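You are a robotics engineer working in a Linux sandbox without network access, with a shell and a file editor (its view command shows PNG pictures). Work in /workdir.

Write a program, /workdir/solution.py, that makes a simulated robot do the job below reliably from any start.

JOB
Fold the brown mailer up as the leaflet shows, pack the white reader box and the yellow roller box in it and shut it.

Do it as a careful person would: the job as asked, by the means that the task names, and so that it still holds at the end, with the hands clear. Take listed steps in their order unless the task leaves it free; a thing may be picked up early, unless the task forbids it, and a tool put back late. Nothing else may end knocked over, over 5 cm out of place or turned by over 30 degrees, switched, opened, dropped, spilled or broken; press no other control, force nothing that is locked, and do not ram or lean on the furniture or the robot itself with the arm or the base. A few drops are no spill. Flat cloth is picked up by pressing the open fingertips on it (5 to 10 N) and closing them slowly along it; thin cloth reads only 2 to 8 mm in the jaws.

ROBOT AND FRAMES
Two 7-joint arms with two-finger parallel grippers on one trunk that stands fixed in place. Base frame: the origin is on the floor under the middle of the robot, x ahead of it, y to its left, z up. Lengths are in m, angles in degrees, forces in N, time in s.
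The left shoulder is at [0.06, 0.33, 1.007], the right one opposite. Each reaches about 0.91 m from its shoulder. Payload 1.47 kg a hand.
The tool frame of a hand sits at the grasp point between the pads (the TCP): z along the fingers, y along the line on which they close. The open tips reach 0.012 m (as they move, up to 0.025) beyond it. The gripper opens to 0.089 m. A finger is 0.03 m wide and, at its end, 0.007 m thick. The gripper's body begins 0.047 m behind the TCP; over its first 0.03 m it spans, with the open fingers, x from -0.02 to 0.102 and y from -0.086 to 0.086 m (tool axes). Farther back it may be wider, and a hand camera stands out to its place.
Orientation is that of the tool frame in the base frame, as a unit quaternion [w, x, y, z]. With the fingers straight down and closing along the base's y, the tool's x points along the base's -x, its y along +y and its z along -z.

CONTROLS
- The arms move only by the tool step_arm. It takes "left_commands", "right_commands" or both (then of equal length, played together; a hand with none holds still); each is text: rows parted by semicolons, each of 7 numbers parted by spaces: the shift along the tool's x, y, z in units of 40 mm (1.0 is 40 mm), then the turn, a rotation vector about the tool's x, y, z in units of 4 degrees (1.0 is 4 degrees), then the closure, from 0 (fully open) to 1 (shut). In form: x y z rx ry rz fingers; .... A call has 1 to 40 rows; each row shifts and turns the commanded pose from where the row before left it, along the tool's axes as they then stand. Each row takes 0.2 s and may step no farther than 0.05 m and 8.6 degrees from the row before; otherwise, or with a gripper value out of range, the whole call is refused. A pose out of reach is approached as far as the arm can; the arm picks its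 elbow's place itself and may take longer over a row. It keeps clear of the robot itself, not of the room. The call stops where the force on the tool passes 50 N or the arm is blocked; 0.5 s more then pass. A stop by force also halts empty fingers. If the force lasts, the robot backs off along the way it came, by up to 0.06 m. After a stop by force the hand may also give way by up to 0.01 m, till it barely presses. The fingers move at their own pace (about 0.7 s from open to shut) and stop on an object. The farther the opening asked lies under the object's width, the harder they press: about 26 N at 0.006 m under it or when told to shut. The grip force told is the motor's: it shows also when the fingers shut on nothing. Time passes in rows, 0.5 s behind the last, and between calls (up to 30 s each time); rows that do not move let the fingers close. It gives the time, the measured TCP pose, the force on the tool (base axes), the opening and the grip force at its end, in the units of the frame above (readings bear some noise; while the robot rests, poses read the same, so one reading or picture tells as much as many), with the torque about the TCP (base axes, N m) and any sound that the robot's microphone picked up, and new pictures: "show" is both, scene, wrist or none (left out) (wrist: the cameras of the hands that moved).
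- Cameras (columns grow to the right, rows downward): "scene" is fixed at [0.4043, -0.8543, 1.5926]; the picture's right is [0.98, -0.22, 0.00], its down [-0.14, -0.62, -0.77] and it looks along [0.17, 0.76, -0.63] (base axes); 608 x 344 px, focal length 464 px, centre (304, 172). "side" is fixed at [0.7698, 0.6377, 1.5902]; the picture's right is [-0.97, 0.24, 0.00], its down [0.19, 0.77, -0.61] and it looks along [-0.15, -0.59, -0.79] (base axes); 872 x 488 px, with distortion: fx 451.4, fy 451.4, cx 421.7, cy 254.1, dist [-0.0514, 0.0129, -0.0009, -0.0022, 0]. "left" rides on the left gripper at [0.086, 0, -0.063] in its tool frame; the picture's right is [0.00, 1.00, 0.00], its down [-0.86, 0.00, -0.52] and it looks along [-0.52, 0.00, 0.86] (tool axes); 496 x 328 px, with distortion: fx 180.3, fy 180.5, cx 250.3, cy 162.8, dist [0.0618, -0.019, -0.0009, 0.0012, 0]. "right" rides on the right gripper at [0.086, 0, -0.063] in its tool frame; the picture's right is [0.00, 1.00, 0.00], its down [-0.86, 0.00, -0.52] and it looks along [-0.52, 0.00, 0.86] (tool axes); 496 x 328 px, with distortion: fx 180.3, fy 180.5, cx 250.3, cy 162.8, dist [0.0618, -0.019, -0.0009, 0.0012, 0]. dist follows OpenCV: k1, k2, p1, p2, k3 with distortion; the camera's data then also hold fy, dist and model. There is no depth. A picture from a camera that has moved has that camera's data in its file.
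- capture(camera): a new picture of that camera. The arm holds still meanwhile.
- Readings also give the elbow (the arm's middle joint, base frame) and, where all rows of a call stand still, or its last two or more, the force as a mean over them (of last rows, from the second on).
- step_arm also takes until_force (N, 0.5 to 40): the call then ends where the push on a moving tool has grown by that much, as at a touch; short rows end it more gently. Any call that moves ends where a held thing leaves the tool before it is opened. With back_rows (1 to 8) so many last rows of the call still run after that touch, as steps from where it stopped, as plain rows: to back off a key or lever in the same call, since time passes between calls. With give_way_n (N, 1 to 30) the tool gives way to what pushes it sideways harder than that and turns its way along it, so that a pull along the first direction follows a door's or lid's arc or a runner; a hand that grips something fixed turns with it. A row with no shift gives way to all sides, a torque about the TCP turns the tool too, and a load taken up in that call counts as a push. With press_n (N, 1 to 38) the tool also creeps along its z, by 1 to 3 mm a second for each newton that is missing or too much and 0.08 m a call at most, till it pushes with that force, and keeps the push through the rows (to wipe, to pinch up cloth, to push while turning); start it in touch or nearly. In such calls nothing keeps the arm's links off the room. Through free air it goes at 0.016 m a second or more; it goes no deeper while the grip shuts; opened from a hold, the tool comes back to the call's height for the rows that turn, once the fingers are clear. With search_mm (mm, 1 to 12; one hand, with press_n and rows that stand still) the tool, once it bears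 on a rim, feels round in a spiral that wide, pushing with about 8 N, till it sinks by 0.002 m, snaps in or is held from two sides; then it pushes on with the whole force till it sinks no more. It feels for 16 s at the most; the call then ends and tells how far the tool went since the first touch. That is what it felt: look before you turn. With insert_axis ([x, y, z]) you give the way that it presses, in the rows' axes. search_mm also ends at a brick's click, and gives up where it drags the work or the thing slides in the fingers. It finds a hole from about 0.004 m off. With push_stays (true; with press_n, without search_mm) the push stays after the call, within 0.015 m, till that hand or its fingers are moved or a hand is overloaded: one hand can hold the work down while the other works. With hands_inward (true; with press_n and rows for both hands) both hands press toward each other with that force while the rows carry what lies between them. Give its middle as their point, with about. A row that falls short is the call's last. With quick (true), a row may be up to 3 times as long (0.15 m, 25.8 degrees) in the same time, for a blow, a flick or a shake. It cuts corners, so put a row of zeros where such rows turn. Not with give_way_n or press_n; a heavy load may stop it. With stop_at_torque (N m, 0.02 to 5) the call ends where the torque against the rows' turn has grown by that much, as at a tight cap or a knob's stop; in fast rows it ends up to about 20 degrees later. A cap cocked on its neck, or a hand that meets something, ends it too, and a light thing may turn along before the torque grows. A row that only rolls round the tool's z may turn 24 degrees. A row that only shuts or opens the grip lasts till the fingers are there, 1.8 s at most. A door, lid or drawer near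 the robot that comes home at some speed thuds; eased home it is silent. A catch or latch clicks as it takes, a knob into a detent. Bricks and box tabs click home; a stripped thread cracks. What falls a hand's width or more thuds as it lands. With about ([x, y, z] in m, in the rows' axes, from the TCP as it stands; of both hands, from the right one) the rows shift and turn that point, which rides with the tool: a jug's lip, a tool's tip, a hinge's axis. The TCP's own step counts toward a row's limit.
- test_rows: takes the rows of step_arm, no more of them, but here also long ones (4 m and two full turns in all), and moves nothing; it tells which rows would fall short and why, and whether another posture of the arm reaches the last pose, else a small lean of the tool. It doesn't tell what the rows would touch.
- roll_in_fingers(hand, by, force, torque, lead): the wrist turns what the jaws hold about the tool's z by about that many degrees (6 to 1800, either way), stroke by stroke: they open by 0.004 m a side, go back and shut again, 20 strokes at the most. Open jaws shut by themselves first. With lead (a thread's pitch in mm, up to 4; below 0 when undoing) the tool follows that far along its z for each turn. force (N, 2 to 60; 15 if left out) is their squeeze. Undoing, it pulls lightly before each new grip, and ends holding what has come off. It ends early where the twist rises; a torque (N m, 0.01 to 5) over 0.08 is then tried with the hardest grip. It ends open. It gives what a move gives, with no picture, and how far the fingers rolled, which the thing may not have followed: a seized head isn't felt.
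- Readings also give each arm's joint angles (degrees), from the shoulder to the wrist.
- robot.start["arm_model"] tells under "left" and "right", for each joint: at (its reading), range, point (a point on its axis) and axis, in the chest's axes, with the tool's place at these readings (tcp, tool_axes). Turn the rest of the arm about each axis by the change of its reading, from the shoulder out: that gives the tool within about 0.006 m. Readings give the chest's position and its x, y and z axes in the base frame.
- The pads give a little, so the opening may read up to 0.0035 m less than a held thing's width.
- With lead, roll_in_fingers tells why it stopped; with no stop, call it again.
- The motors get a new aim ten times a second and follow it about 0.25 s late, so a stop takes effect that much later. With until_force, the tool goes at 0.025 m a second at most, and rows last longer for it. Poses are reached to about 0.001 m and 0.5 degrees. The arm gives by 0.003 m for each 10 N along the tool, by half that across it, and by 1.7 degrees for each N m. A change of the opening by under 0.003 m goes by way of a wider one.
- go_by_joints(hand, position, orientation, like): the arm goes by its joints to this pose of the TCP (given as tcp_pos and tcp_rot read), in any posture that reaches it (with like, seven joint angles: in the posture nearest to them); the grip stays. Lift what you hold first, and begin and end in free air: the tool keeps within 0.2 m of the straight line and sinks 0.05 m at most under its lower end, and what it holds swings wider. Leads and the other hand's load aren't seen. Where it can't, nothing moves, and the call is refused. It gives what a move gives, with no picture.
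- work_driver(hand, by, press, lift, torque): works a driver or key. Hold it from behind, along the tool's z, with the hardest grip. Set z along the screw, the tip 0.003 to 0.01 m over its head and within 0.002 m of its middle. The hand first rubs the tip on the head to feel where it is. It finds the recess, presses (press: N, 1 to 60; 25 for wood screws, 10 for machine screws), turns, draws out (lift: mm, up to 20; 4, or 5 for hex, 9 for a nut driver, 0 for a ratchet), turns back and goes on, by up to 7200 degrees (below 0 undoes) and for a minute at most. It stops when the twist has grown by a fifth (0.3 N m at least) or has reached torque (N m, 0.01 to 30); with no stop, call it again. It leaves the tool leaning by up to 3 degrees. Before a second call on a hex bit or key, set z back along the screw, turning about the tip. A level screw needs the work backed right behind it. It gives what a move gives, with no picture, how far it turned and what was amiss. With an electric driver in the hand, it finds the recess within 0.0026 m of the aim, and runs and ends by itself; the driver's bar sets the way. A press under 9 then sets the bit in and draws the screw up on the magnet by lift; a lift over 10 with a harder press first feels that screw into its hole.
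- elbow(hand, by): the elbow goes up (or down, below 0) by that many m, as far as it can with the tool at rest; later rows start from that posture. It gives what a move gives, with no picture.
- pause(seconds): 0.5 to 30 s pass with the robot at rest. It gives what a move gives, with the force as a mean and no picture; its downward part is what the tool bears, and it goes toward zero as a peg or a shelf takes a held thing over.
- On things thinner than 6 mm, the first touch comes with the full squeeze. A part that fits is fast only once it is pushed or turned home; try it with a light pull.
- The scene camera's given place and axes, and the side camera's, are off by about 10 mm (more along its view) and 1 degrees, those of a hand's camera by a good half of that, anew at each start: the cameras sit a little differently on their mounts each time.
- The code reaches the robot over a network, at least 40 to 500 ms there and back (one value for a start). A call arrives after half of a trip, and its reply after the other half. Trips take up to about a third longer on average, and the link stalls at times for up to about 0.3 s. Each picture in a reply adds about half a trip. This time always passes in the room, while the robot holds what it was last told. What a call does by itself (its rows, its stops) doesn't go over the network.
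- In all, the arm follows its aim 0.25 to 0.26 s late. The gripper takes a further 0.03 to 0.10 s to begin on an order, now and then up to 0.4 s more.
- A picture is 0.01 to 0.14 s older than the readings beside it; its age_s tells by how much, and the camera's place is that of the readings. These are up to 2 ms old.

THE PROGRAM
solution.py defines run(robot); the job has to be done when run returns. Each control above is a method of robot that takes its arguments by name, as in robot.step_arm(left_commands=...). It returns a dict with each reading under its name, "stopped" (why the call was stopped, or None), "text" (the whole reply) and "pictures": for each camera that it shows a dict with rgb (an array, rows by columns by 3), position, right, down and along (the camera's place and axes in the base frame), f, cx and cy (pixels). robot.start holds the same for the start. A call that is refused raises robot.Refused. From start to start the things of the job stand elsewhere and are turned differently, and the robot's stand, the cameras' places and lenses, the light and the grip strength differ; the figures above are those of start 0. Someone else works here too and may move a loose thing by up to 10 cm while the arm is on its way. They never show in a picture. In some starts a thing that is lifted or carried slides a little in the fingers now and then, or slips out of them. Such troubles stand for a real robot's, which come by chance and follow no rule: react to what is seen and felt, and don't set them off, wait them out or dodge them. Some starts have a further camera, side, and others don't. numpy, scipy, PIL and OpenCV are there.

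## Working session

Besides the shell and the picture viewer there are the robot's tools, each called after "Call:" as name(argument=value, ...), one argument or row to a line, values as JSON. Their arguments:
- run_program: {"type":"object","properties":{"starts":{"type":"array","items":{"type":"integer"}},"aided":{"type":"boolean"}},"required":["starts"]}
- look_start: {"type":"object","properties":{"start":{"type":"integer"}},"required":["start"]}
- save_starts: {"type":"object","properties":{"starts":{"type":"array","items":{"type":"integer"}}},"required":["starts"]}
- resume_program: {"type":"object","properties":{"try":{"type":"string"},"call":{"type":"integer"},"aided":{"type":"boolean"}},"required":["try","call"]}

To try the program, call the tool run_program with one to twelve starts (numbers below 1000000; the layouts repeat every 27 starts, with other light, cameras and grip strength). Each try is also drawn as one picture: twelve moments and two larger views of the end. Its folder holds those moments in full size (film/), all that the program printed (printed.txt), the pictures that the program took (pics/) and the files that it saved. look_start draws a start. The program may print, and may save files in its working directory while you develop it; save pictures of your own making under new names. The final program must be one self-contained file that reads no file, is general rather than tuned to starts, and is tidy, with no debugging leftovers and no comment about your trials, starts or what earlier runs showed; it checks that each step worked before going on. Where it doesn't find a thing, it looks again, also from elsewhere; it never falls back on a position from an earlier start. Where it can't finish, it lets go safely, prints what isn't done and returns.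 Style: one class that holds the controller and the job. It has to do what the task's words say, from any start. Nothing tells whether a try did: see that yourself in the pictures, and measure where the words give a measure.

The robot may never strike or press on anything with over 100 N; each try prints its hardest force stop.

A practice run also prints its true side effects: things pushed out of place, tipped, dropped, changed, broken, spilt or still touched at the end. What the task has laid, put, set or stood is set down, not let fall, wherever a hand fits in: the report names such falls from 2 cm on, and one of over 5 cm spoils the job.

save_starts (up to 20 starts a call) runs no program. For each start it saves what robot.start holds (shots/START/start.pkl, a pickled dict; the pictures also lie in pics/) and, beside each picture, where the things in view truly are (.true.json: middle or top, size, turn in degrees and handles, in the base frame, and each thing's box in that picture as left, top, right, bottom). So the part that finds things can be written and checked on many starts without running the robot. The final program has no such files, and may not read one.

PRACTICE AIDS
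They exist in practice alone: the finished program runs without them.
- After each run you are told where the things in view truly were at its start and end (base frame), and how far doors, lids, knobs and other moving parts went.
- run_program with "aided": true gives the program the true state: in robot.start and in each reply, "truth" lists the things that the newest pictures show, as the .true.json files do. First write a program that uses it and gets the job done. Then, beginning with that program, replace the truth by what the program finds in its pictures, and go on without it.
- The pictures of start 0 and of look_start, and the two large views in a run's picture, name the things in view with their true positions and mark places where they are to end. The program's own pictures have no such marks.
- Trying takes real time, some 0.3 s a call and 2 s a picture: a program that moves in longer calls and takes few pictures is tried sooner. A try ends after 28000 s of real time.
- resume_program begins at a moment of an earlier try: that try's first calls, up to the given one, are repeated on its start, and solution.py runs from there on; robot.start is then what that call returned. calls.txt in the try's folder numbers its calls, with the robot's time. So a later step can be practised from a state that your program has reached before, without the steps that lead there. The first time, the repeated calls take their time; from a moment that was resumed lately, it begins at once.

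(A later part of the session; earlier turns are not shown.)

Call:
run_program(
  starts=[2997,3002,3003,3005,3006,3007,3008,3009,3010,3011],
  aided=true,
)

```text
start 2997: the program ran to its end; ended at 675 s after 347 calls; force stops 0; side effects: none; picture: runs/082_start2997/film.png
truly, at the start (base frame, m): brown mailer middle [0.553, 0.097, 0.742], turned -75.0 degrees; white reader box middle [0.653, -0.307, 0.749], turned 39.0 degrees; brown mailer inside top [0.557, 0.098, 0.743], turned -75.0 degrees; yellow roller box middle [0.806, 0.377, 0.749], turned -85.0 degrees; cover sheet middle [0.61, 0.67, 0.776], turned 0.0 degrees; sheet rest middle [0.61, 0.67, 0.757], turned 0.0 degrees
truly, at the end (base frame, m): brown mailer middle [0.471, 0.093, 0.741], turned -94.0 degrees; white reader box middle [0.47, 0.067, 0.752], turned -4.0 degrees; brown mailer inside top [0.475, 0.093, 0.743], turned -94.0 degrees; yellow roller box middle [0.475, 0.12, 0.752], turned 178.0 degrees; brown mailer right wall top middle [0.464, -0.002, 0.802], turned to 90.8 degrees (shut 90.0, open 0.0); brown mailer left wall top middle [0.478, 0.188, 0.803], turned to 80.9 degrees (shut 90.0, open 0.0); brown mailer right outer wall middle [0.464, -0.005, 0.772], turned to 89.5 degrees (shut 90.0, open 0.0); brown mailer right lid wing middle [0.466, 0.006, 0.778], turned to 89.0 degrees (shut 90.0, open 0.0); brown mailer right front ear middle [0.432, 0.001, 0.771], turned to 89.5 degrees (shut 90.0, open 0.0); brown mailer right inner wall middle [0.465, 0.002, 0.772], turned to 88.5 degrees (shut 90.0, open 0.0); brown mailer left front ear middle [0.446, 0.19, 0.771], turned to 89.5 degrees (shut 90.0, open 0.0); brown mailer left outer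 wall middle [0.478, 0.191, 0.772], turned to 89.6 degrees (shut 90.0, open 0.0); brown mailer left lid wing middle [0.478, 0.18, 0.778], turned to 89.0 degrees (shut 90.0, open 0.0); brown mailer right back ear middle [0.495, -0.004, 0.77], turned to 89.5 degrees (shut 90.0, open 0.0); brown mailer left inner wall middle [0.478, 0.184, 0.774], turned to 98.3 degrees (shut 90.0, open 0.0); brown mailer left back ear middle [0.509, 0.186, 0.77], turned to 89.5 degrees (shut 90.0, open 0.0)
truly, parts that move: brown mailer right front ear turns from 90 (shut) to 0 (open) degrees: -0 at the start, -15.6 to 148 on the way, 89.5 at the end; brown mailer right inner wall turns from 90 (shut) to 0 (open) degrees: -0 at the start, -0 to 109.5 on the way, 88.5 at the end; brown mailer right wall top turns from 90 (shut) to 0 (open) degrees: -0 at the start, -0 to 98.9 on the way, 90.8 at the end; brown mailer right outer wall turns from 90 (shut) to 0 (open) degrees: 0 at the start, 0 to 90.6 on the way, 89.5 at the end; brown mailer front wall turns from 90 (shut) to 0 (open) degrees: -0 at the start, -2.4 to 143 on the way, 88.9 at the end; brown mailer right back ear turns from 90 (shut) to 0 (open) degrees: -0 at the start, -4.9 to 148.4 on the way, 89.5 at the end; brown mailer left front ear turns from 90 (shut) to 0 (open) degrees: -0 at the start, -15.6 to 146.6 on the way, 89.5 at the end; brown mailer left outer wall turns from 90 (shut) to 0 (open) degrees: 0 at the start, 0 to 90.5 on the way, 89.6 at the end
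The mailer is folded, packed and shut.

start 3002: the program ran to its end; ended at 747 s after 352 calls; force stops 0; side effects: none; picture: runs/082_start3002/film.png
truly, at the start (base frame, m): brown mailer middle [0.505, 0.07, 0.742], turned 132.0 degrees; white reader box middle [0.675, -0.211, 0.749], turned -83.0 degrees; brown mailer inside top [0.502, 0.068, 0.743], turned 132.0 degrees; yellow roller box middle [0.659, 0.252, 0.749], turned 127.0 degrees; cover sheet middle [0.51, 0.62, 0.776], turned 0.0 degrees; sheet rest middle [0.51, 0.62, 0.757], turned 0.0 degrees; short divider middle [0.35, 0.92, 0.756], turned -90.0 degrees; short divider middle [0.38, 0.92, 0.756], turned -90.0 degrees; short divider middle [0.41, 0.92, 0.756], turned -90.0 degrees; divider rack middle [0.395, 0.92, 0.746], turned -90.0 degrees; red keypad box middle [0.399, 0.324, 0.749], turned -106.0 degrees; spare printer module middle [0.552, 0.366, 0.756], turned -102.0 degrees; blue battery middle [0.485, -0.307, 0.749], turned -76.0 degrees
truly, at the end (base frame, m): brown mailer middle [0.459, 0.082, 0.741], turned -102.0 degrees; white reader box middle [0.456, 0.054, 0.752], turned -12.0 degrees; brown mailer inside top [0.463, 0.081, 0.743], turned -102.0 degrees; yellow roller box middle [0.469, 0.108, 0.752], turned 168.0 degrees; brown mailer right wall top middle [0.44, -0.011, 0.803], turned to 83.0 degrees (shut 90.0, open 0.0); brown mailer left wall top middle [0.479, 0.175, 0.803], turned to 81.5 degrees (shut 90.0, open 0.0); brown mailer right outer wall middle [0.439, -0.015, 0.772], turned to 89.6 degrees (shut 90.0, open 0.0); brown mailer right lid wing middle [0.442, -0.004, 0.778], turned to 89.0 degrees (shut 90.0, open 0.0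); brown mailer left front ear middle [0.447, 0.182, 0.772], turned to 89.5 degrees (shut 90.0, open 0.0); brown mailer right inner wall middle [0.441, -0.008, 0.773], turned to 96.3 degrees (shut 90.0, open 0.0); brown mailer right back ear middle [0.47, -0.018, 0.77], turned to 89.5 degrees (shut 90.0, open 0.0); brown mailer left outer wall middle [0.479, 0.178, 0.772], turned to 89.6 degrees (shut 90.0, open 0.0); brown mailer left lid wing middle [0.478, 0.167, 0.778], turned to 89.0 degrees (shut 90.0, open 0.0); red keypad box middle [0.399, 0.324, 0.749], turned -107.0 degrees; brown mailer right front ear middle [0.408, -0.005, 0.772], turned to 89.5 degrees (shut 90.0, open 0.0); brown mailer left inner wall middle [0.478, 0.171, 0.774], turned to 97.8 degrees (shut 90.0, open 0.0)
truly, parts that move: brown mailer left lid wing turns from 90 (shut) to 0 (open) degrees: -0 at the start, -0 to 155.3 on the way, 89 at the end; brown mailer left back ear turns from 90 (shut) to 0 (open) degrees: -0 at the start, -4.6 to 148.5 on the way, 89.5 at the end; brown mailer lid turns from 90 (shut) to 0 (open) degrees: 0 at the start, -5.3 to 91.2 on the way, 91.1 at the end; brown mailer tuck flap turns from 90 (shut) to 0 (open) degrees: 0 at the start, -1 to 121.4 on the way, 88.5 at the end; brown mailer back wall turns from 90 (shut) to 0 (open) degrees: -0 at the start, -0 to 139.5 on the way, 91.3 at the end; brown mailer left wall top turns from 90 (shut) to 0 (open) degrees: -0 at the start, -0.1 to 99.2 on the way, 81.5 at the end; brown mailer left outer wall turns from 90 (shut) to 0 (open) degrees: -0 at the start, -0 to 90.7 on the way, 89.6 at the end; brown mailer left inner wall turns from 90 (shut) to 0 (open) degrees: -0 at the start, -0 to 109.5 on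 the way, 97.8 at the end
The mailer is folded, packed and shut.

start 3003: the program ran to its end; ended at 590 s after 335 calls; force stops 0; side effects: none; picture: runs/082_start3003/film.png
truly, at the start (base frame, m): brown mailer middle [0.41, 0.093, 0.741], turned -71.0 degrees; white reader box middle [0.678, -0.098, 0.749], turned -18.0 degrees; brown mailer inside top [0.414, 0.095, 0.743], turned -71.0 degrees; yellow roller box middle [0.63, 0.405, 0.749], turned -56.0 degrees; brown mailer right wall top middle [0.462, -0.061, 0.741], turned to 0.0 degrees (shut 90.0, open 0.0); brown mailer right inner wall middle [0.473, -0.092, 0.741], turned to 0.0 degrees (shut 90.0, open 0.0); brown mailer right outer wall middle [0.451, -0.029, 0.741], turned to -0.0 degrees (shut 90.0, open 0.0); brown mailer right front ear middle [0.367, -0.048, 0.741], turned to -0.0 degrees (shut 90.0, open 0.0); red keypad box middle [0.426, 0.408, 0.749], turned -116.0 degrees; spare printer module middle [0.53, 0.42, 0.756], turned -56.0 degrees; brown mailer right back ear middle [0.53, 0.007, 0.741], turned to 0.0 degrees (shut 90.0, open 0.0); brown mailer left back ear middle [0.453, 0.234, 0.741], turned to 0.0 degrees (shut 90.0, open 0.0); brown mailer left lid wing middle [0.539, 0.253, 0.741], turned to 0.0 degrees (shut 90.0, open 0.0); brown mailer left inner wall middle [0.347, 0.279, 0.741], turned to 0.0 degrees (shut 90.0, open 0.0); blue battery middle [0.512, -0.257, 0.749], turned -95.0 degrees; brown mailer left wall top middle [0.358, 0.248, 0.741], turned to 0.0 degrees (shut 90.0, open 0.0)
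truly, at the end (base frame, m): brown mailer middle [0.432, 0.067, 0.741], turned -90.0 degrees; white reader box middle [0.433, 0.038, 0.752], turned 1.0 degrees; brown mailer inside top [0.436, 0.067, 0.743], turned -90.0 degrees; yellow roller box middle [0.432, 0.092, 0.752], turned 1.0 degrees; brown mailer right wall top middle [0.432, -0.028, 0.803], turned to 83.4 degrees (shut 90.0, open 0.0); brown mailer left wall top middle [0.432, 0.162, 0.803], turned to 82.0 degrees (shut 90.0, open 0.0); brown mailer right outer wall middle [0.432, -0.032, 0.772], turned to 89.6 degrees (shut 90.0, open 0.0); brown mailer right lid wing middle [0.432, -0.021, 0.778], turned to 89.0 degrees (shut 90.0, open 0.0); brown mailer right front ear middle [0.4, -0.028, 0.771], turned to 89.5 degrees (shut 90.0, open 0.0); brown mailer right inner wall middle [0.432, -0.025, 0.773], turned to 95.9 degrees (shut 90.0, open 0.0); brown mailer left outer wall middle [0.432, 0.165, 0.772], turned to 89.6 degrees (shut 90.0, open 0.0); brown mailer left lid wing middle [0.432, 0.154, 0.778], turned to 89.0 degrees (shut 90.0, open 0.0); brown mailer left front ear middle [0.4, 0.162, 0.771], turned to 89.5 degrees (shut 90.0, open 0.0); brown mailer left inner wall middle [0.432, 0.158, 0.773], turned to 97.3 degrees (shut 90.0, open 0.0); brown mailer right back ear middle [0.463, -0.028, 0.77], turned to 89.5 degrees (shut 90.0, open 0.0); brown mailer left back ear middle [0.462, 0.162, 0.77], turned to 89.5 degrees (shut 90.0, open 0.0)
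truly, parts that move: brown mailer right wall top turns from 90 (shut) to 0 (open) degrees: 0 at the start, 0 to 98.8 on the way, 83.4 at the end; brown mailer right inner wall turns from 90 (shut) to 0 (open) degrees: 0 at the start, 0 to 100.5 on the way, 95.9 at the end; brown mailer right outer wall turns from 90 (shut) to 0 (open) degrees: -0 at the start, -0 to 90.8 on the way, 89.6 at the end; brown mailer right front ear turns from 90 (shut) to 0 (open) degrees: -0 at the start, -16.5 to 141.3 on the way, 89.5 at the end; brown mailer right back ear turns from 90 (shut) to 0 (open) degrees: 0 at the start, -4.7 to 146.2 on the way, 89.5 at the end; brown mailer left back ear turns from 90 (shut) to 0 (open) degrees: 0 at the start, -5.4 to 148.1 on the way, 89.5 at the end; brown mailer left lid wing turns from 90 (shut) to 0 (open) degrees: 0 at the start, 0 to 157.9 on the way, 89 at the end; brown mailer left inner wall turns from 90 (shut) to 0 (open) degrees: 0 at the start, 0 to 109.9 on the way, 97.3 at the end
The mailer is folded, packed and shut.

start 3005: the program ran to its end; ended at 614 s after 333 calls; force stops 0; side effects: none; picture: runs/082_start3005/film.png
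truly, at the start (base frame, m): brown mailer middle [0.346, -0.018, 0.741], turned -106.0 degrees; white reader box middle [0.62, -0.309, 0.749], turned -151.0 degrees; brown mailer inside top [0.349, -0.019, 0.743], turned -106.0 degrees; yellow roller box middle [0.616, 0.249, 0.749], turned 117.0 degrees; brown mailer left inner wall middle [0.4, 0.171, 0.741], turned to 0.0 degrees (shut 90.0, open 0.0); spare printer module middle [0.439, 0.268, 0.756], turned -81.0 degrees; brown mailer left wall top middle [0.39, 0.139, 0.741], turned to 0.0 degrees (shut 90.0, open 0.0); brown mailer left outer wall middle [0.381, 0.106, 0.741], turned to -0.0 degrees (shut 90.0, open 0.0); brown mailer left back ear middle [0.461, 0.074, 0.741], turned to 0.0 degrees (shut 90.0, open 0.0); brown mailer left front ear middle [0.296, 0.121, 0.741], turned to -0.0 degrees (shut 90.0, open 0.0); brown mailer left lid wing middle [0.542, 0.04, 0.741], turned to 0.0 degrees (shut 90.0, open 0.0); red keypad box middle [0.305, 0.319, 0.749], turned -91.0 degrees; green display box middle [0.356, -0.305, 0.749], turned -52.0 degrees; brown mailer right back ear middle [0.395, -0.157, 0.741], turned to 0.0 degrees (shut 90.0, open 0.0); blue battery middle [0.515, -0.232, 0.749], turned -92.0 degrees; brown mailer back wall middle [0.429, -0.042, 0.741], turned to -0.0 degrees (shut 90.0, open 0.0)
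truly, at the end (base frame, m): brown mailer middle [0.383, -0.021, 0.741], turned -91.0 degrees; white reader box middle [0.385, -0.053, 0.752], turned 179.0 degrees; yellow roller box middle [0.384, 0.003, 0.752], turned 179.0 degrees; brown mailer right wall top middle [0.381, -0.116, 0.803], turned to 82.5 degrees (shut 90.0, open 0.0); brown mailer left wall top middle [0.385, 0.074, 0.803], turned to 81.6 degrees (shut 90.0, open 0.0); brown mailer right outer wall middle [0.381, -0.119, 0.772], turned to 89.6 degrees (shut 90.0, open 0.0); brown mailer right lid wing middle [0.382, -0.108, 0.778], turned to 89.0 degrees (shut 90.0, open 0.0); brown mailer right inner wall middle [0.381, -0.112, 0.773], turned to 96.8 degrees (shut 90.0, open 0.0); brown mailer left outer wall middle [0.386, 0.078, 0.772], turned to 89.6 degrees (shut 90.0, open 0.0); brown mailer left front ear middle [0.353, 0.075, 0.771], turned to 89.5 degrees (shut 90.0, open 0.0); brown mailer left lid wing middle [0.386, 0.066, 0.778], turned to 89.0 degrees (shut 90.0, open 0.0); brown mailer left inner wall middle [0.385, 0.07, 0.774], turned to 97.6 degrees (shut 90.0, open 0.0); brown mailer right back ear middle [0.412, -0.117, 0.77], turned to 89.5 degrees (shut 90.0, open 0.0); green display box middle [0.356, -0.305, 0.749], turned -52.0 degrees; brown mailer left back ear middle [0.416, 0.073, 0.77], turned to 89.5 degrees (shut 90.0, open 0.0); spare printer module middle [0.439, 0.268, 0.756], turned -81.0 degrees
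truly, parts that move: brown mailer left inner wall turns from 90 (shut) to 0 (open) degrees: 0 at the start, 0 to 107.4 on the way, 97.6 at the end; brown mailer left wall top turns from 90 (shut) to 0 (open) degrees: 0 at the start, -0.2 to 99.2 on the way, 81.6 at the end; brown mailer left outer wall turns from 90 (shut) to 0 (open) degrees: -0 at the start, -0 to 91.2 on the way, 89.6 at the end; brown mailer left back ear turns from 90 (shut) to 0 (open) degrees: 0 at the start, -5 to 147.7 on the way, 89.5 at the end; brown mailer left front ear turns from 90 (shut) to 0 (open) degrees: -0 at the start, -15.5 to 147.3 on the way, 89.5 at the end; brown mailer left lid wing turns from 90 (shut) to 0 (open) degrees: 0 at the start, 0 to 154.6 on the way, 89 at the end; brown mailer right back ear turns from 90 (shut) to 0 (open) degrees: 0 at the start, -5 to 146.1 on the way, 89.5 at the end; brown mailer back wall turns from 90 (shut) to 0 (open) degrees: -0 at the start, -0 to 139.8 on the way, 91.2 at the end
The mailer is folded, packed and shut.

start 3006: the program ran to its end; ended at 591 s after 336 calls; force stops 0; side effects: none; picture: runs/082_start3006/film.png
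truly, at the start (base frame, m): brown mailer middle [0.462, -0.068, 0.741], turned -61.0 degrees; white reader box middle [0.686, -0.3, 0.749], turned 10.0 degrees; brown mailer inside top [0.466, -0.066, 0.743], turned -61.0 degrees; yellow roller box middle [0.681, 0.27, 0.749], turned 75.0 degrees; brown mailer right front ear middle [0.445, -0.215, 0.741], turned to -0.0 degrees (shut 90.0, open 0.0); red keypad box middle [0.494, 0.186, 0.749], turned -80.0 degrees; brown mailer front wall middle [0.387, -0.11, 0.741], turned to 0.0 degrees (shut 90.0, open 0.0); brown mailer right outer wall middle [0.525, -0.181, 0.741], turned to -0.0 degrees (shut 90.0, open 0.0); green display box middle [0.454, -0.321, 0.749], turned -90.0 degrees; brown mailer left inner wall middle [0.368, 0.103, 0.741], turned to 0.0 degrees (shut 90.0, open 0.0); brown mailer right wall top middle [0.541, -0.211, 0.741], turned to 0.0 degrees (shut 90.0, open 0.0); brown mailer left back ear middle [0.48, 0.078, 0.741], turned to 0.0 degrees (shut 90.0, open 0.0); brown mailer left wall top middle [0.384, 0.074, 0.741], turned to 0.0 degrees (shut 90.0, open 0.0); brown mailer right inner wall middle [0.557, -0.24, 0.741], turned to 0.0 degrees (shut 90.0, open 0.0); brown mailer left outer wall middle [0.4, 0.045, 0.741], turned to -0.0 degrees (shut 90.0, open 0.0); brown mailer left lid wing middle [0.561, 0.111, 0.741], turned to 0.0 degrees (shut 90.0, open 0.0)
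truly, at the end (base frame, m): brown mailer middle [0.406, -0.04, 0.741], turned -89.0 degrees; white reader box middle [0.413, -0.072, 0.752], turned 2.0 degrees; yellow roller box middle [0.411, -0.017, 0.752], turned 2.0 degrees; brown mailer right wall top middle [0.409, -0.135, 0.803], turned to 82.9 degrees (shut 90.0, open 0.0); brown mailer left wall top middle [0.404, 0.055, 0.803], turned to 82.3 degrees (shut 90.0, open 0.0); brown mailer right front ear middle [0.377, -0.136, 0.771], turned to 89.5 degrees (shut 90.0, open 0.0); brown mailer right outer wall middle [0.409, -0.139, 0.772], turned to 89.6 degrees (shut 90.0, open 0.0); brown mailer right lid wing middle [0.409, -0.128, 0.778], turned to 89.0 degrees (shut 90.0, open 0.0); brown mailer right inner wall middle [0.409, -0.132, 0.773], turned to 96.3 degrees (shut 90.0, open 0.0); brown mailer left outer wall middle [0.404, 0.058, 0.772], turned to 89.6 degrees (shut 90.0, open 0.0); brown mailer left lid wing middle [0.405, 0.047, 0.778], turned to 89.0 degrees (shut 90.0, open 0.0); brown mailer left front ear middle [0.372, 0.054, 0.771], turned to 89.5 degrees (shut 90.0, open 0.0); brown mailer left inner wall middle [0.404, 0.051, 0.773], turned to 96.9 degrees (shut 90.0, open 0.0); brown mailer right back ear middle [0.439, -0.135, 0.77], turned to 89.5 degrees (shut 90.0, open 0.0); brown mailer left back ear middle [0.435, 0.056, 0.77], turned to 89.5 degrees (shut 90.0, open 0.0); green display box middle [0.454, -0.321, 0.749], turned -90.0 degrees
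truly, parts that move: brown mailer right front ear turns from 90 (shut) to 0 (open) degrees: -0 at the start, -16.3 to 147.8 on the way, 89.5 at the end; brown mailer front wall turns from 90 (shut) to 0 (open) degrees: 0 at the start, -3.7 to 143.4 on the way, 89.1 at the end; brown mailer right outer wall turns from 90 (shut) to 0 (open) degrees: -0 at the start, -0 to 90.9 on the way, 89.6 at the end; brown mailer left inner wall turns from 90 (shut) to 0 (open) degrees: 0 at the start, 0 to 108.5 on the way, 96.9 at the end; brown mailer right wall top turns from 90 (shut) to 0 (open) degrees: 0 at the start, 0 to 99.2 on the way, 82.9 at the end; brown mailer left back ear turns from 90 (shut) to 0 (open) degrees: 0 at the start, -4.5 to 147.4 on the way, 89.5 at the end; brown mailer left wall top turns from 90 (shut) to 0 (open) degrees: 0 at the start, -0.1 to 98.2 on the way, 82.3 at the end; brown mailer right inner wall turns from 90 (shut) to 0 (open) degrees: 0 at the start, 0 to 109.3 on the way, 96.3 at the end
The mailer is folded, packed and shut.

start 3007: the program ran to its end; ended at 602 s after 320 calls; force stops 0; side effects: none; picture: runs/082_start3007/film.png
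truly, at the start (base frame, m): brown mailer middle [0.458, 0.056, 0.741], turned -94.0 degrees; white reader box middle [0.737, -0.111, 0.749], turned 122.0 degrees; brown mailer inside top [0.462, 0.056, 0.743], turned -94.0 degrees; yellow roller box middle [0.664, 0.29, 0.749], turned 0.0 degrees; brown mailer left front ear middle [0.38, 0.181, 0.741], turned to -0.0 degrees (shut 90.0, open 0.0); brown mailer left wall top middle [0.468, 0.219, 0.741], turned to 0.0 degrees (shut 90.0, open 0.0); brown mailer left outer wall middle [0.466, 0.185, 0.741], turned to -0.0 degrees (shut 90.0, open 0.0); brown mailer left inner wall middle [0.47, 0.252, 0.741], turned to 0.0 degrees (shut 90.0, open 0.0); brown mailer left back ear middle [0.551, 0.171, 0.741], turned to 0.0 degrees (shut 90.0, open 0.0); brown mailer front wall middle [0.372, 0.062, 0.741], turned to 0.0 degrees (shut 90.0, open 0.0); red keypad box middle [0.453, 0.406, 0.749], turned -113.0 degrees; brown mailer back wall middle [0.545, 0.051, 0.741], turned to -0.0 degrees (shut 90.0, open 0.0); brown mailer left lid wing middle [0.638, 0.155, 0.741], turned to 0.0 degrees (shut 90.0, open 0.0); brown mailer right front ear middle [0.365, -0.058, 0.741], turned to -0.0 degrees (shut 90.0, open 0.0); brown mailer lid middle [0.63, 0.046, 0.741], turned to -0.0 degrees (shut 90.0, open 0.0); spare printer module middle [0.657, 0.377, 0.756], turned -72.0 degrees
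truly, at the end (base frame, m): brown mailer middle [0.458, 0.049, 0.741], turned -96.0 degrees; white reader box middle [0.457, 0.022, 0.752], turned 174.0 degrees; brown mailer inside top [0.462, 0.049, 0.743], turned -96.0 degrees; yellow roller box middle [0.46, 0.076, 0.752], turned 174.0 degrees; brown mailer right wall top middle [0.449, -0.046, 0.803], turned to 82.8 degrees (shut 90.0, open 0.0); brown mailer left wall top middle [0.467, 0.144, 0.803], turned to 82.5 degrees (shut 90.0, open 0.0); brown mailer right outer wall middle [0.449, -0.049, 0.772], turned to 89.6 degrees (shut 90.0, open 0.0); brown mailer right lid wing middle [0.45, -0.038, 0.778], turned to 89.0 degrees (shut 90.0, open 0.0); brown mailer right inner wall middle [0.449, -0.042, 0.773], turned to 96.5 degrees (shut 90.0, open 0.0); brown mailer right front ear middle [0.416, -0.042, 0.772], turned to 89.5 degrees (shut 90.0, open 0.0); brown mailer left front ear middle [0.434, 0.147, 0.772], turned to 89.5 degrees (shut 90.0, open 0.0); brown mailer right back ear middle [0.48, -0.048, 0.77], turned to 89.5 degrees (shut 90.0, open 0.0); brown mailer left outer wall middle [0.468, 0.147, 0.772], turned to 89.6 degrees (shut 90.0, open 0.0); brown mailer left lid wing middle [0.467, 0.136, 0.778], turned to 89.0 degrees (shut 90.0, open 0.0); brown mailer left inner wall middle [0.467, 0.14, 0.773], turned to 96.8 degrees (shut 90.0, open 0.0); brown mailer left back ear middle [0.498, 0.141, 0.77], turned to 89.5 degrees (shut 90.0, open 0.0)
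truly, parts that move: brown mailer left front ear turns from 90 (shut) to 0 (open) degrees: -0 at the start, -14 to 146.9 on the way, 89.5 at the end; brown mailer left wall top turns from 90 (shut) to 0 (open) degrees: 0 at the start, -0.2 to 98.8 on the way, 82.5 at the end; brown mailer left outer wall turns from 90 (shut) to 0 (open) degrees: -0 at the start, -0.5 to 90.4 on the way, 89.6 at the end; brown mailer left inner wall turns from 90 (shut) to 0 (open) degrees: 0 at the start, 0 to 110.1 on the way, 96.8 at the end; brown mailer left back ear turns from 90 (shut) to 0 (open) degrees: 0 at the start, -5.1 to 146.5 on the way, 89.5 at the end; brown mailer front wall turns from 90 (shut) to 0 (open) degrees: 0 at the start, 0 to 142.5 on the way, 86.3 at the end; brown mailer back wall turns from 90 (shut) to 0 (open) degrees: -0 at the start, -0.1 to 139.7 on the way, 91.2 at the end; brown mailer left lid wing turns from 90 (shut) to 0 (open) degrees: 0 at the start, 0 to 159.1 on the way, 89 at the end
The mailer is folded, packed and shut.

start 3008: the program ran to its end; ended at 728 s after 358 calls; force stops 0; side effects: none; picture: runs/082_start3008/film.png
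truly, at the start (base frame, m): brown mailer middle [0.515, 0.021, 0.741], turned -70.0 degrees; white reader box middle [0.763, -0.197, 0.749], turned 150.0 degrees; brown mailer inside top [0.518, 0.022, 0.743], turned -70.0 degrees; yellow roller box middle [0.7, 0.283, 0.749], turned -122.0 degrees; red keypad box middle [0.458, 0.33, 0.749], turned -98.0 degrees; brown mailer left inner wall middle [0.447, 0.205, 0.741], turned to 0.0 degrees (shut 90.0, open 0.0); brown mailer left wall top middle [0.458, 0.174, 0.741], turned to 0.0 degrees (shut 90.0, open 0.0); brown mailer left outer wall middle [0.47, 0.142, 0.741], turned to -0.0 degrees (shut 90.0, open 0.0); brown mailer left back ear middle [0.553, 0.163, 0.741], turned to 0.0 degrees (shut 90.0, open 0.0); spare printer module middle [0.605, 0.331, 0.756], turned -66.0 degrees; brown mailer left front ear middle [0.393, 0.104, 0.741], turned to -0.0 degrees (shut 90.0, open 0.0); brown mailer left lid wing middle [0.639, 0.183, 0.741], turned to 0.0 degrees (shut 90.0, open 0.0); brown mailer back wall middle [0.596, 0.051, 0.741], turned to -0.0 degrees (shut 90.0, open 0.0); brown mailer front wall middle [0.433, -0.009, 0.741], turned to 0.0 degrees (shut 90.0, open 0.0); brown mailer lid middle [0.676, 0.08, 0.741], turned to -0.0 degrees (shut 90.0, open 0.0)
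truly, at the end (base frame, m): brown mailer middle [0.492, 0.014, 0.741], turned -95.0 degrees; white reader box middle [0.491, -0.014, 0.752], turned 174.0 degrees; brown mailer inside top [0.496, 0.013, 0.743], turned -95.0 degrees; yellow roller box middle [0.496, 0.04, 0.752], turned 175.0 degrees; brown mailer right wall top middle [0.485, -0.081, 0.803], turned to 83.1 degrees (shut 90.0, open 0.0); brown mailer left wall top middle [0.5, 0.109, 0.803], turned to 82.1 degrees (shut 90.0, open 0.0); brown mailer right outer wall middle [0.484, -0.084, 0.772], turned to 89.6 degrees (shut 90.0, open 0.0); brown mailer right lid wing middle [0.486, -0.073, 0.778], turned to 89.0 degrees (shut 90.0, open 0.0); brown mailer right front ear middle [0.452, -0.078, 0.772], turned to 89.5 degrees (shut 90.0, open 0.0); brown mailer right inner wall middle [0.485, -0.077, 0.773], turned to 96.2 degrees (shut 90.0, open 0.0); brown mailer left front ear middle [0.468, 0.111, 0.772], turned to 89.5 degrees (shut 90.0, open 0.0); brown mailer left outer wall middle [0.501, 0.112, 0.772], turned to 89.6 degrees (shut 90.0, open 0.0); brown mailer left lid wing middle [0.5, 0.101, 0.778], turned to 89.0 degrees (shut 90.0, open 0.0); brown mailer right back ear middle [0.515, -0.084, 0.77], turned to 89.5 degrees (shut 90.0, open 0.0); brown mailer left inner wall middle [0.5, 0.105, 0.773], turned to 97.2 degrees (shut 90.0, open 0.0); brown mailer left back ear middle [0.531, 0.106, 0.77], turned to 89.5 degrees (shut 90.0, open 0.0)
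truly, parts that move: brown mailer left inner wall turns from 90 (shut) to 0 (open) degrees: 0 at the start, 0 to 109.5 on the way, 97.2 at the end; brown mailer left wall top turns from 90 (shut) to 0 (open) degrees: 0 at the start, -0.2 to 99.2 on the way, 82.1 at the end; brown mailer left outer wall turns from 90 (shut) to 0 (open) degrees: -0 at the start, -0.2 to 90.5 on the way, 89.6 at the end; brown mailer left back ear turns from 90 (shut) to 0 (open) degrees: 0 at the start, -4.5 to 146.7 on the way, 89.5 at the end; brown mailer left front ear turns from 90 (shut) to 0 (open) degrees: -0 at the start, -15.4 to 148.7 on the way, 89.5 at the end; brown mailer left lid wing turns from 90 (shut) to 0 (open) degrees: 0 at the start, 0 to 154.1 on the way, 89 at the end; brown mailer back wall turns from 90 (shut) to 0 (open) degrees: -0 at the start, -0.1 to 139.4 on the way, 91.3 at the end; brown mailer front wall turns from 90 (shut) to 0 (open) degrees: 0 at the start, 0 to 143.3 on the way, 87.7 at the end
Trying to shut the lid: the lid stands at only 48 degrees
The mailer is folded, packed and shut.

start 3009: the program ran to its end; ended at 595 s after 341 calls; force stops 0; side effects: none; picture: runs/082_start3009/film.png
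truly, at the start (base frame, m): brown mailer middle [0.496, 0.009, 0.741], turned -115.0 degrees; white reader box middle [0.755, -0.285, 0.749], turned -19.0 degrees; brown mailer inside top [0.5, 0.007, 0.743], turned -115.0 degrees; yellow roller box middle [0.657, 0.246, 0.749], turned -92.0 degrees; cover sheet middle [0.56, 0.62, 0.776], turned 0.0 degrees; sheet rest middle [0.56, 0.62, 0.757], turned 0.0 degrees; short divider middle [0.43, 0.92, 0.756], turned -90.0 degrees; short divider middle [0.46, 0.92, 0.756], turned -90.0 degrees; short divider middle [0.4, 0.92, 0.756], turned -90.0 degrees; divider rack middle [0.445, 0.92, 0.746], turned -90.0 degrees; spare printer module middle [0.583, 0.362, 0.756], turned -71.0 degrees
truly, at the end (base frame, m): brown mailer middle [0.489, 0.047, 0.741], turned -93.0 degrees; white reader box middle [0.489, 0.017, 0.752], turned -3.0 degrees; brown mailer inside top [0.493, 0.047, 0.743], turned -93.0 degrees; yellow roller box middle [0.495, 0.07, 0.752], turned 177.0 degrees; brown mailer right wall top middle [0.484, -0.048, 0.803], turned to 82.4 degrees (shut 90.0, open 0.0); brown mailer left wall top middle [0.494, 0.142, 0.803], turned to 81.6 degrees (shut 90.0, open 0.0); brown mailer right outer wall middle [0.484, -0.051, 0.772], turned to 89.6 degrees (shut 90.0, open 0.0); brown mailer right lid wing middle [0.485, -0.04, 0.778], turned to 89.0 degrees (shut 90.0, open 0.0); brown mailer right inner wall middle [0.484, -0.044, 0.773], turned to 96.9 degrees (shut 90.0, open 0.0); brown mailer right front ear middle [0.452, -0.046, 0.771], turned to 89.5 degrees (shut 90.0, open 0.0); brown mailer left front ear middle [0.462, 0.144, 0.771], turned to 89.5 degrees (shut 90.0, open 0.0); brown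 mailer left outer wall middle [0.494, 0.145, 0.772], turned to 89.6 degrees (shut 90.0, open 0.0); brown mailer left lid wing middle [0.494, 0.134, 0.778], turned to 89.0 degrees (shut 90.0, open 0.0); brown mailer right back ear middle [0.515, -0.05, 0.77], turned to 89.5 degrees (shut 90.0, open 0.0); brown mailer left inner wall middle [0.494, 0.138, 0.774], turned to 97.7 degrees (shut 90.0, open 0.0); red keypad box middle [0.401, 0.274, 0.749], turned -94.0 degrees
truly, parts that move: brown mailer right wall top turns from 90 (shut) to 0 (open) degrees: 0 at the start, 0 to 99.2 on the way, 82.4 at the end; brown mailer right inner wall turns from 90 (shut) to 0 (open) degrees: 0 at the start, 0 to 108.8 on the way, 96.9 at the end; brown mailer right back ear turns from 90 (shut) to 0 (open) degrees: 0 at the start, -3.4 to 147.8 on the way, 89.5 at the end; brown mailer right outer wall turns from 90 (shut) to 0 (open) degrees: -0 at the start, -0 to 90.6 on the way, 89.6 at the end; brown mailer right lid wing turns from 90 (shut) to 0 (open) degrees: 0 at the start, -15.9 to 159.3 on the way, 89 at the end; brown mailer left front ear turns from 90 (shut) to 0 (open) degrees: -0 at the start, -14.5 to 148.4 on the way, 89.5 at the end; brown mailer left outer wall turns from 90 (shut) to 0 (open) degrees: -0 at the start, -0.1 to 90.5 on the way, 89.6 at the end; brown mailer left wall top turns from 90 (shut) to 0 (open) degrees: 0 at the start, -0.2 to 98.8 on the way, 81.6 at the end
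The mailer is folded, packed and shut.

start 3010: the program ran to its end; ended at 584 s after 333 calls; force stops 0; side effects: none; picture: runs/082_start3010/film.png
truly, at the start (base frame, m): brown mailer middle [0.469, 0.032, 0.742], turned -121.0 degrees; white reader box middle [0.608, -0.239, 0.749], turned 18.0 degrees; brown mailer inside top [0.473, 0.03, 0.743], turned -121.0 degrees; yellow roller box middle [0.616, 0.311, 0.749], turned 131.0 degrees; brown mailer right back ear middle [0.481, -0.115, 0.742], turned to -0.0 degrees (shut 90.0, open 0.0); brown mailer left front ear middle [0.457, 0.178, 0.742], turned to -0.0 degrees (shut 90.0, open 0.0); brown mailer right inner wall middle [0.368, -0.137, 0.742], turned to -0.0 degrees (shut 90.0, open 0.0); brown mailer right wall top middle [0.385, -0.108, 0.742], turned to -0.0 degrees (shut 90.0, open 0.0); red keypad box middle [0.401, 0.239, 0.749], turned -71.0 degrees; brown mailer right outer wall middle [0.403, -0.079, 0.742], turned to 0.0 degrees (shut 90.0, open 0.0); spare printer module middle [0.503, 0.299, 0.756], turned -77.0 degrees; brown mailer left outer wall middle [0.536, 0.142, 0.742], turned to 0.0 degrees (shut 90.0, open 0.0); brown mailer left wall top middle [0.553, 0.171, 0.742], turned to -0.0 degrees (shut 90.0, open 0.0); brown mailer right lid wing middle [0.561, -0.151, 0.742], turned to -0.0 degrees (shut 90.0, open 0.0); brown mailer left inner wall middle [0.57, 0.2, 0.742], turned to -0.0 degrees (shut 90.0, open 0.0); brown mailer front wall middle [0.395, 0.076, 0.742], turned to -0.0 degrees (shut 90.0, open 0.0)
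truly, at the end (base frame, m): brown mailer middle [0.434, -0.051, 0.741], turned -93.0 degrees; white reader box middle [0.434, -0.085, 0.752], turned 177.0 degrees; yellow roller box middle [0.435, -0.029, 0.752], turned 177.0 degrees; brown mailer right wall top middle [0.429, -0.146, 0.803], turned to 83.3 degrees (shut 90.0, open 0.0); brown mailer left wall top middle [0.439, 0.045, 0.803], turned to 82.8 degrees (shut 90.0, open 0.0); brown mailer right outer wall middle [0.429, -0.149, 0.772], turned to 89.6 degrees (shut 90.0, open 0.0); brown mailer right lid wing middle [0.43, -0.138, 0.778], turned to 89.0 degrees (shut 90.0, open 0.0); brown mailer right front ear middle [0.397, -0.144, 0.771], turned to 89.5 degrees (shut 90.0, open 0.0); brown mailer right inner wall middle [0.429, -0.142, 0.773], turned to 96.0 degrees (shut 90.0, open 0.0); brown mailer left front ear middle [0.407, 0.046, 0.771], turned to 89.5 degrees (shut 90.0, open 0.0); brown mailer left outer wall middle [0.44, 0.048, 0.772], turned to 89.6 degrees (shut 90.0, open 0.0); brown mailer left lid wing middle [0.44, 0.037, 0.778], turned to 89.0 degrees (shut 90.0, open 0.0); brown mailer left inner wall middle [0.439, 0.041, 0.773], turned to 96.4 degrees (shut 90.0, open 0.0); red keypad box middle [0.401, 0.239, 0.749], turned -71.0 degrees; green display box middle [0.394, -0.383, 0.749], turned -77.0 degrees; brown mailer lid middle [0.435, -0.051, 0.8], turned to 91.1 degrees (shut 90.0, open 0.0)
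truly, parts that move: brown mailer right back ear turns from 90 (shut) to 0 (open) degrees: -0 at the start, -4.9 to 147.3 on the way, 89.5 at the end; brown mailer left front ear turns from 90 (shut) to 0 (open) degrees: -0 at the start, -22 to 148.1 on the way, 89.5 at the end; brown mailer right inner wall turns from 90 (shut) to 0 (open) degrees: -0 at the start, -0 to 109.3 on the way, 96 at the end; brown mailer right wall top turns from 90 (shut) to 0 (open) degrees: -0 at the start, -0 to 98.8 on the way, 83.3 at the end; brown mailer right outer wall turns from 90 (shut) to 0 (open) degrees: 0 at the start, 0 to 90.8 on the way, 89.6 at the end; brown mailer left outer wall turns from 90 (shut) to 0 (open) degrees: 0 at the start, -0.3 to 90.4 on the way, 89.6 at the end; brown mailer left wall top turns from 90 (shut) to 0 (open) degrees: -0 at the start, -0.1 to 96.6 on the way, 82.8 at the end; brown mailer right lid wing turns from 90 (shut) to 0 (open) degrees: -0 at the start, -14.8 to 158.9 on the way, 89 at the end
The mailer is folded, packed and shut.

start 3011: the program ran to its end; ended at 633 s after 369 calls; force stops 2, the hardest at 50 N; side effects: none; picture: runs/082_start3011/film.png
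truly, at the start (base frame, m): brown mailer middle [0.469, -0.015, 0.741], turned -110.0 degrees; white reader box middle [0.589, -0.269, 0.749], turned -141.0 degrees; brown mailer inside top [0.472, -0.016, 0.743], turned -110.0 degrees; yellow roller box middle [0.705, 0.291, 0.749], turned -120.0 degrees; brown mailer right lid wing middle [0.595, -0.176, 0.741], turned to 0.0 degrees (shut 90.0, open 0.0); brown mailer right back ear middle [0.509, -0.157, 0.741], turned to 0.0 degrees (shut 90.0, open 0.0); blue battery middle [0.585, -0.372, 0.749], turned -95.0 degrees; green display box middle [0.433, -0.33, 0.749], turned -118.0 degrees; brown mailer right inner wall middle [0.403, -0.2, 0.741], turned to 0.0 degrees (shut 90.0, open 0.0); brown mailer right wall top middle [0.414, -0.168, 0.741], turned to 0.0 degrees (shut 90.0, open 0.0); brown mailer right outer wall middle [0.425, -0.136, 0.741], turned to -0.0 degrees (shut 90.0, open 0.0); red keypad box middle [0.445, 0.287, 0.749], turned -59.0 degrees; brown mailer lid middle [0.631, -0.073, 0.741], turned to -0.0 degrees (shut 90.0, open 0.0); brown mailer back wall middle [0.551, -0.044, 0.741], turned to -0.0 degrees (shut 90.0, open 0.0); brown mailer left front ear middle [0.428, 0.127, 0.741], turned to -0.0 degrees (shut 90.0, open 0.0); brown mailer left inner wall middle [0.534, 0.17, 0.741], turned to 0.0 degrees (shut 90.0, open 0.0)
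truly, at the end (base frame, m): brown mailer middle [0.487, -0.025, 0.741], turned -89.0 degrees; white reader box middle [0.489, -0.054, 0.752], turned -179.0 degrees; brown mailer inside top [0.491, -0.024, 0.743], turned -89.0 degrees; yellow roller box middle [0.491, 0.0, 0.752], turned -179.0 degrees; brown mailer right wall top middle [0.488, -0.12, 0.803], turned to 83.1 degrees (shut 90.0, open 0.0); brown mailer left wall top middle [0.486, 0.071, 0.803], turned to 82.0 degrees (shut 90.0, open 0.0); brown mailer right outer wall middle [0.488, -0.123, 0.772], turned to 89.6 degrees (shut 90.0, open 0.0); brown mailer right front ear middle [0.456, -0.12, 0.771], turned to 89.5 degrees (shut 90.0, open 0.0); brown mailer right lid wing middle [0.488, -0.112, 0.778], turned to 89.0 degrees (shut 90.0, open 0.0); brown mailer right inner wall middle [0.488, -0.116, 0.773], turned to 96.2 degrees (shut 90.0, open 0.0); brown mailer left outer wall middle [0.486, 0.074, 0.772], turned to 89.6 degrees (shut 90.0, open 0.0); brown mailer left lid wing middle [0.486, 0.063, 0.778], turned to 89.0 degrees (shut 90.0, open 0.0); brown mailer left front ear middle [0.454, 0.07, 0.771], turned to 89.5 degrees (shut 90.0, open 0.0); brown mailer right back ear middle [0.519, -0.119, 0.77], turned to 89.5 degrees (shut 90.0, open 0.0); brown mailer left inner wall middle [0.486, 0.067, 0.773], turned to 97.3 degrees (shut 90.0, open 0.0); brown mailer left back ear middle [0.517, 0.071, 0.77], turned to 89.5 degrees (shut 90.0, open 0.0)
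truly, parts that move: brown mailer right lid wing turns from 90 (shut) to 0 (open) degrees: 0 at the start, -14.7 to 158.7 on the way, 89 at the end; brown mailer right back ear turns from 90 (shut) to 0 (open) degrees: 0 at the start, -5.1 to 148.4 on the way, 89.5 at the end; brown mailer right inner wall turns from 90 (shut) to 0 (open) degrees: 0 at the start, 0 to 110.2 on the way, 96.2 at the end; brown mailer right wall top turns from 90 (shut) to 0 (open) degrees: 0 at the start, 0 to 98.9 on the way, 83.1 at the end; brown mailer right outer wall turns from 90 (shut) to 0 (open) degrees: -0 at the start, -0 to 90.7 on the way, 89.6 at the end; brown mailer lid turns from 90 (shut) to 0 (open) degrees: -0 at the start, -5.3 to 91.2 on the way, 91.2 at the end; brown mailer back wall turns from 90 (shut) to 0 (open) degrees: -0 at the start, -0 to 139.9 on the way, 91.2 at the end; brown mailer left front ear turns from 90 (shut) to 0 (open) degrees: -0 at the start, -15.9 to 146.3 on the way, 89.5 at the end
Trying to fold up the front wall: the arm was stopped: stopped in row 8 (right hand): the force on the tool passed its limit at 50 N (the readings are from after the stop); the commanded pose is now the measured one
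Trying to shut the lid: the arm was stopped: stopped in row 2 (left hand): the force on the tool passed its limit at 50 N (the readings are from after the stop); the commanded pose is now the measured one
The mailer is folded, packed and shut.
```

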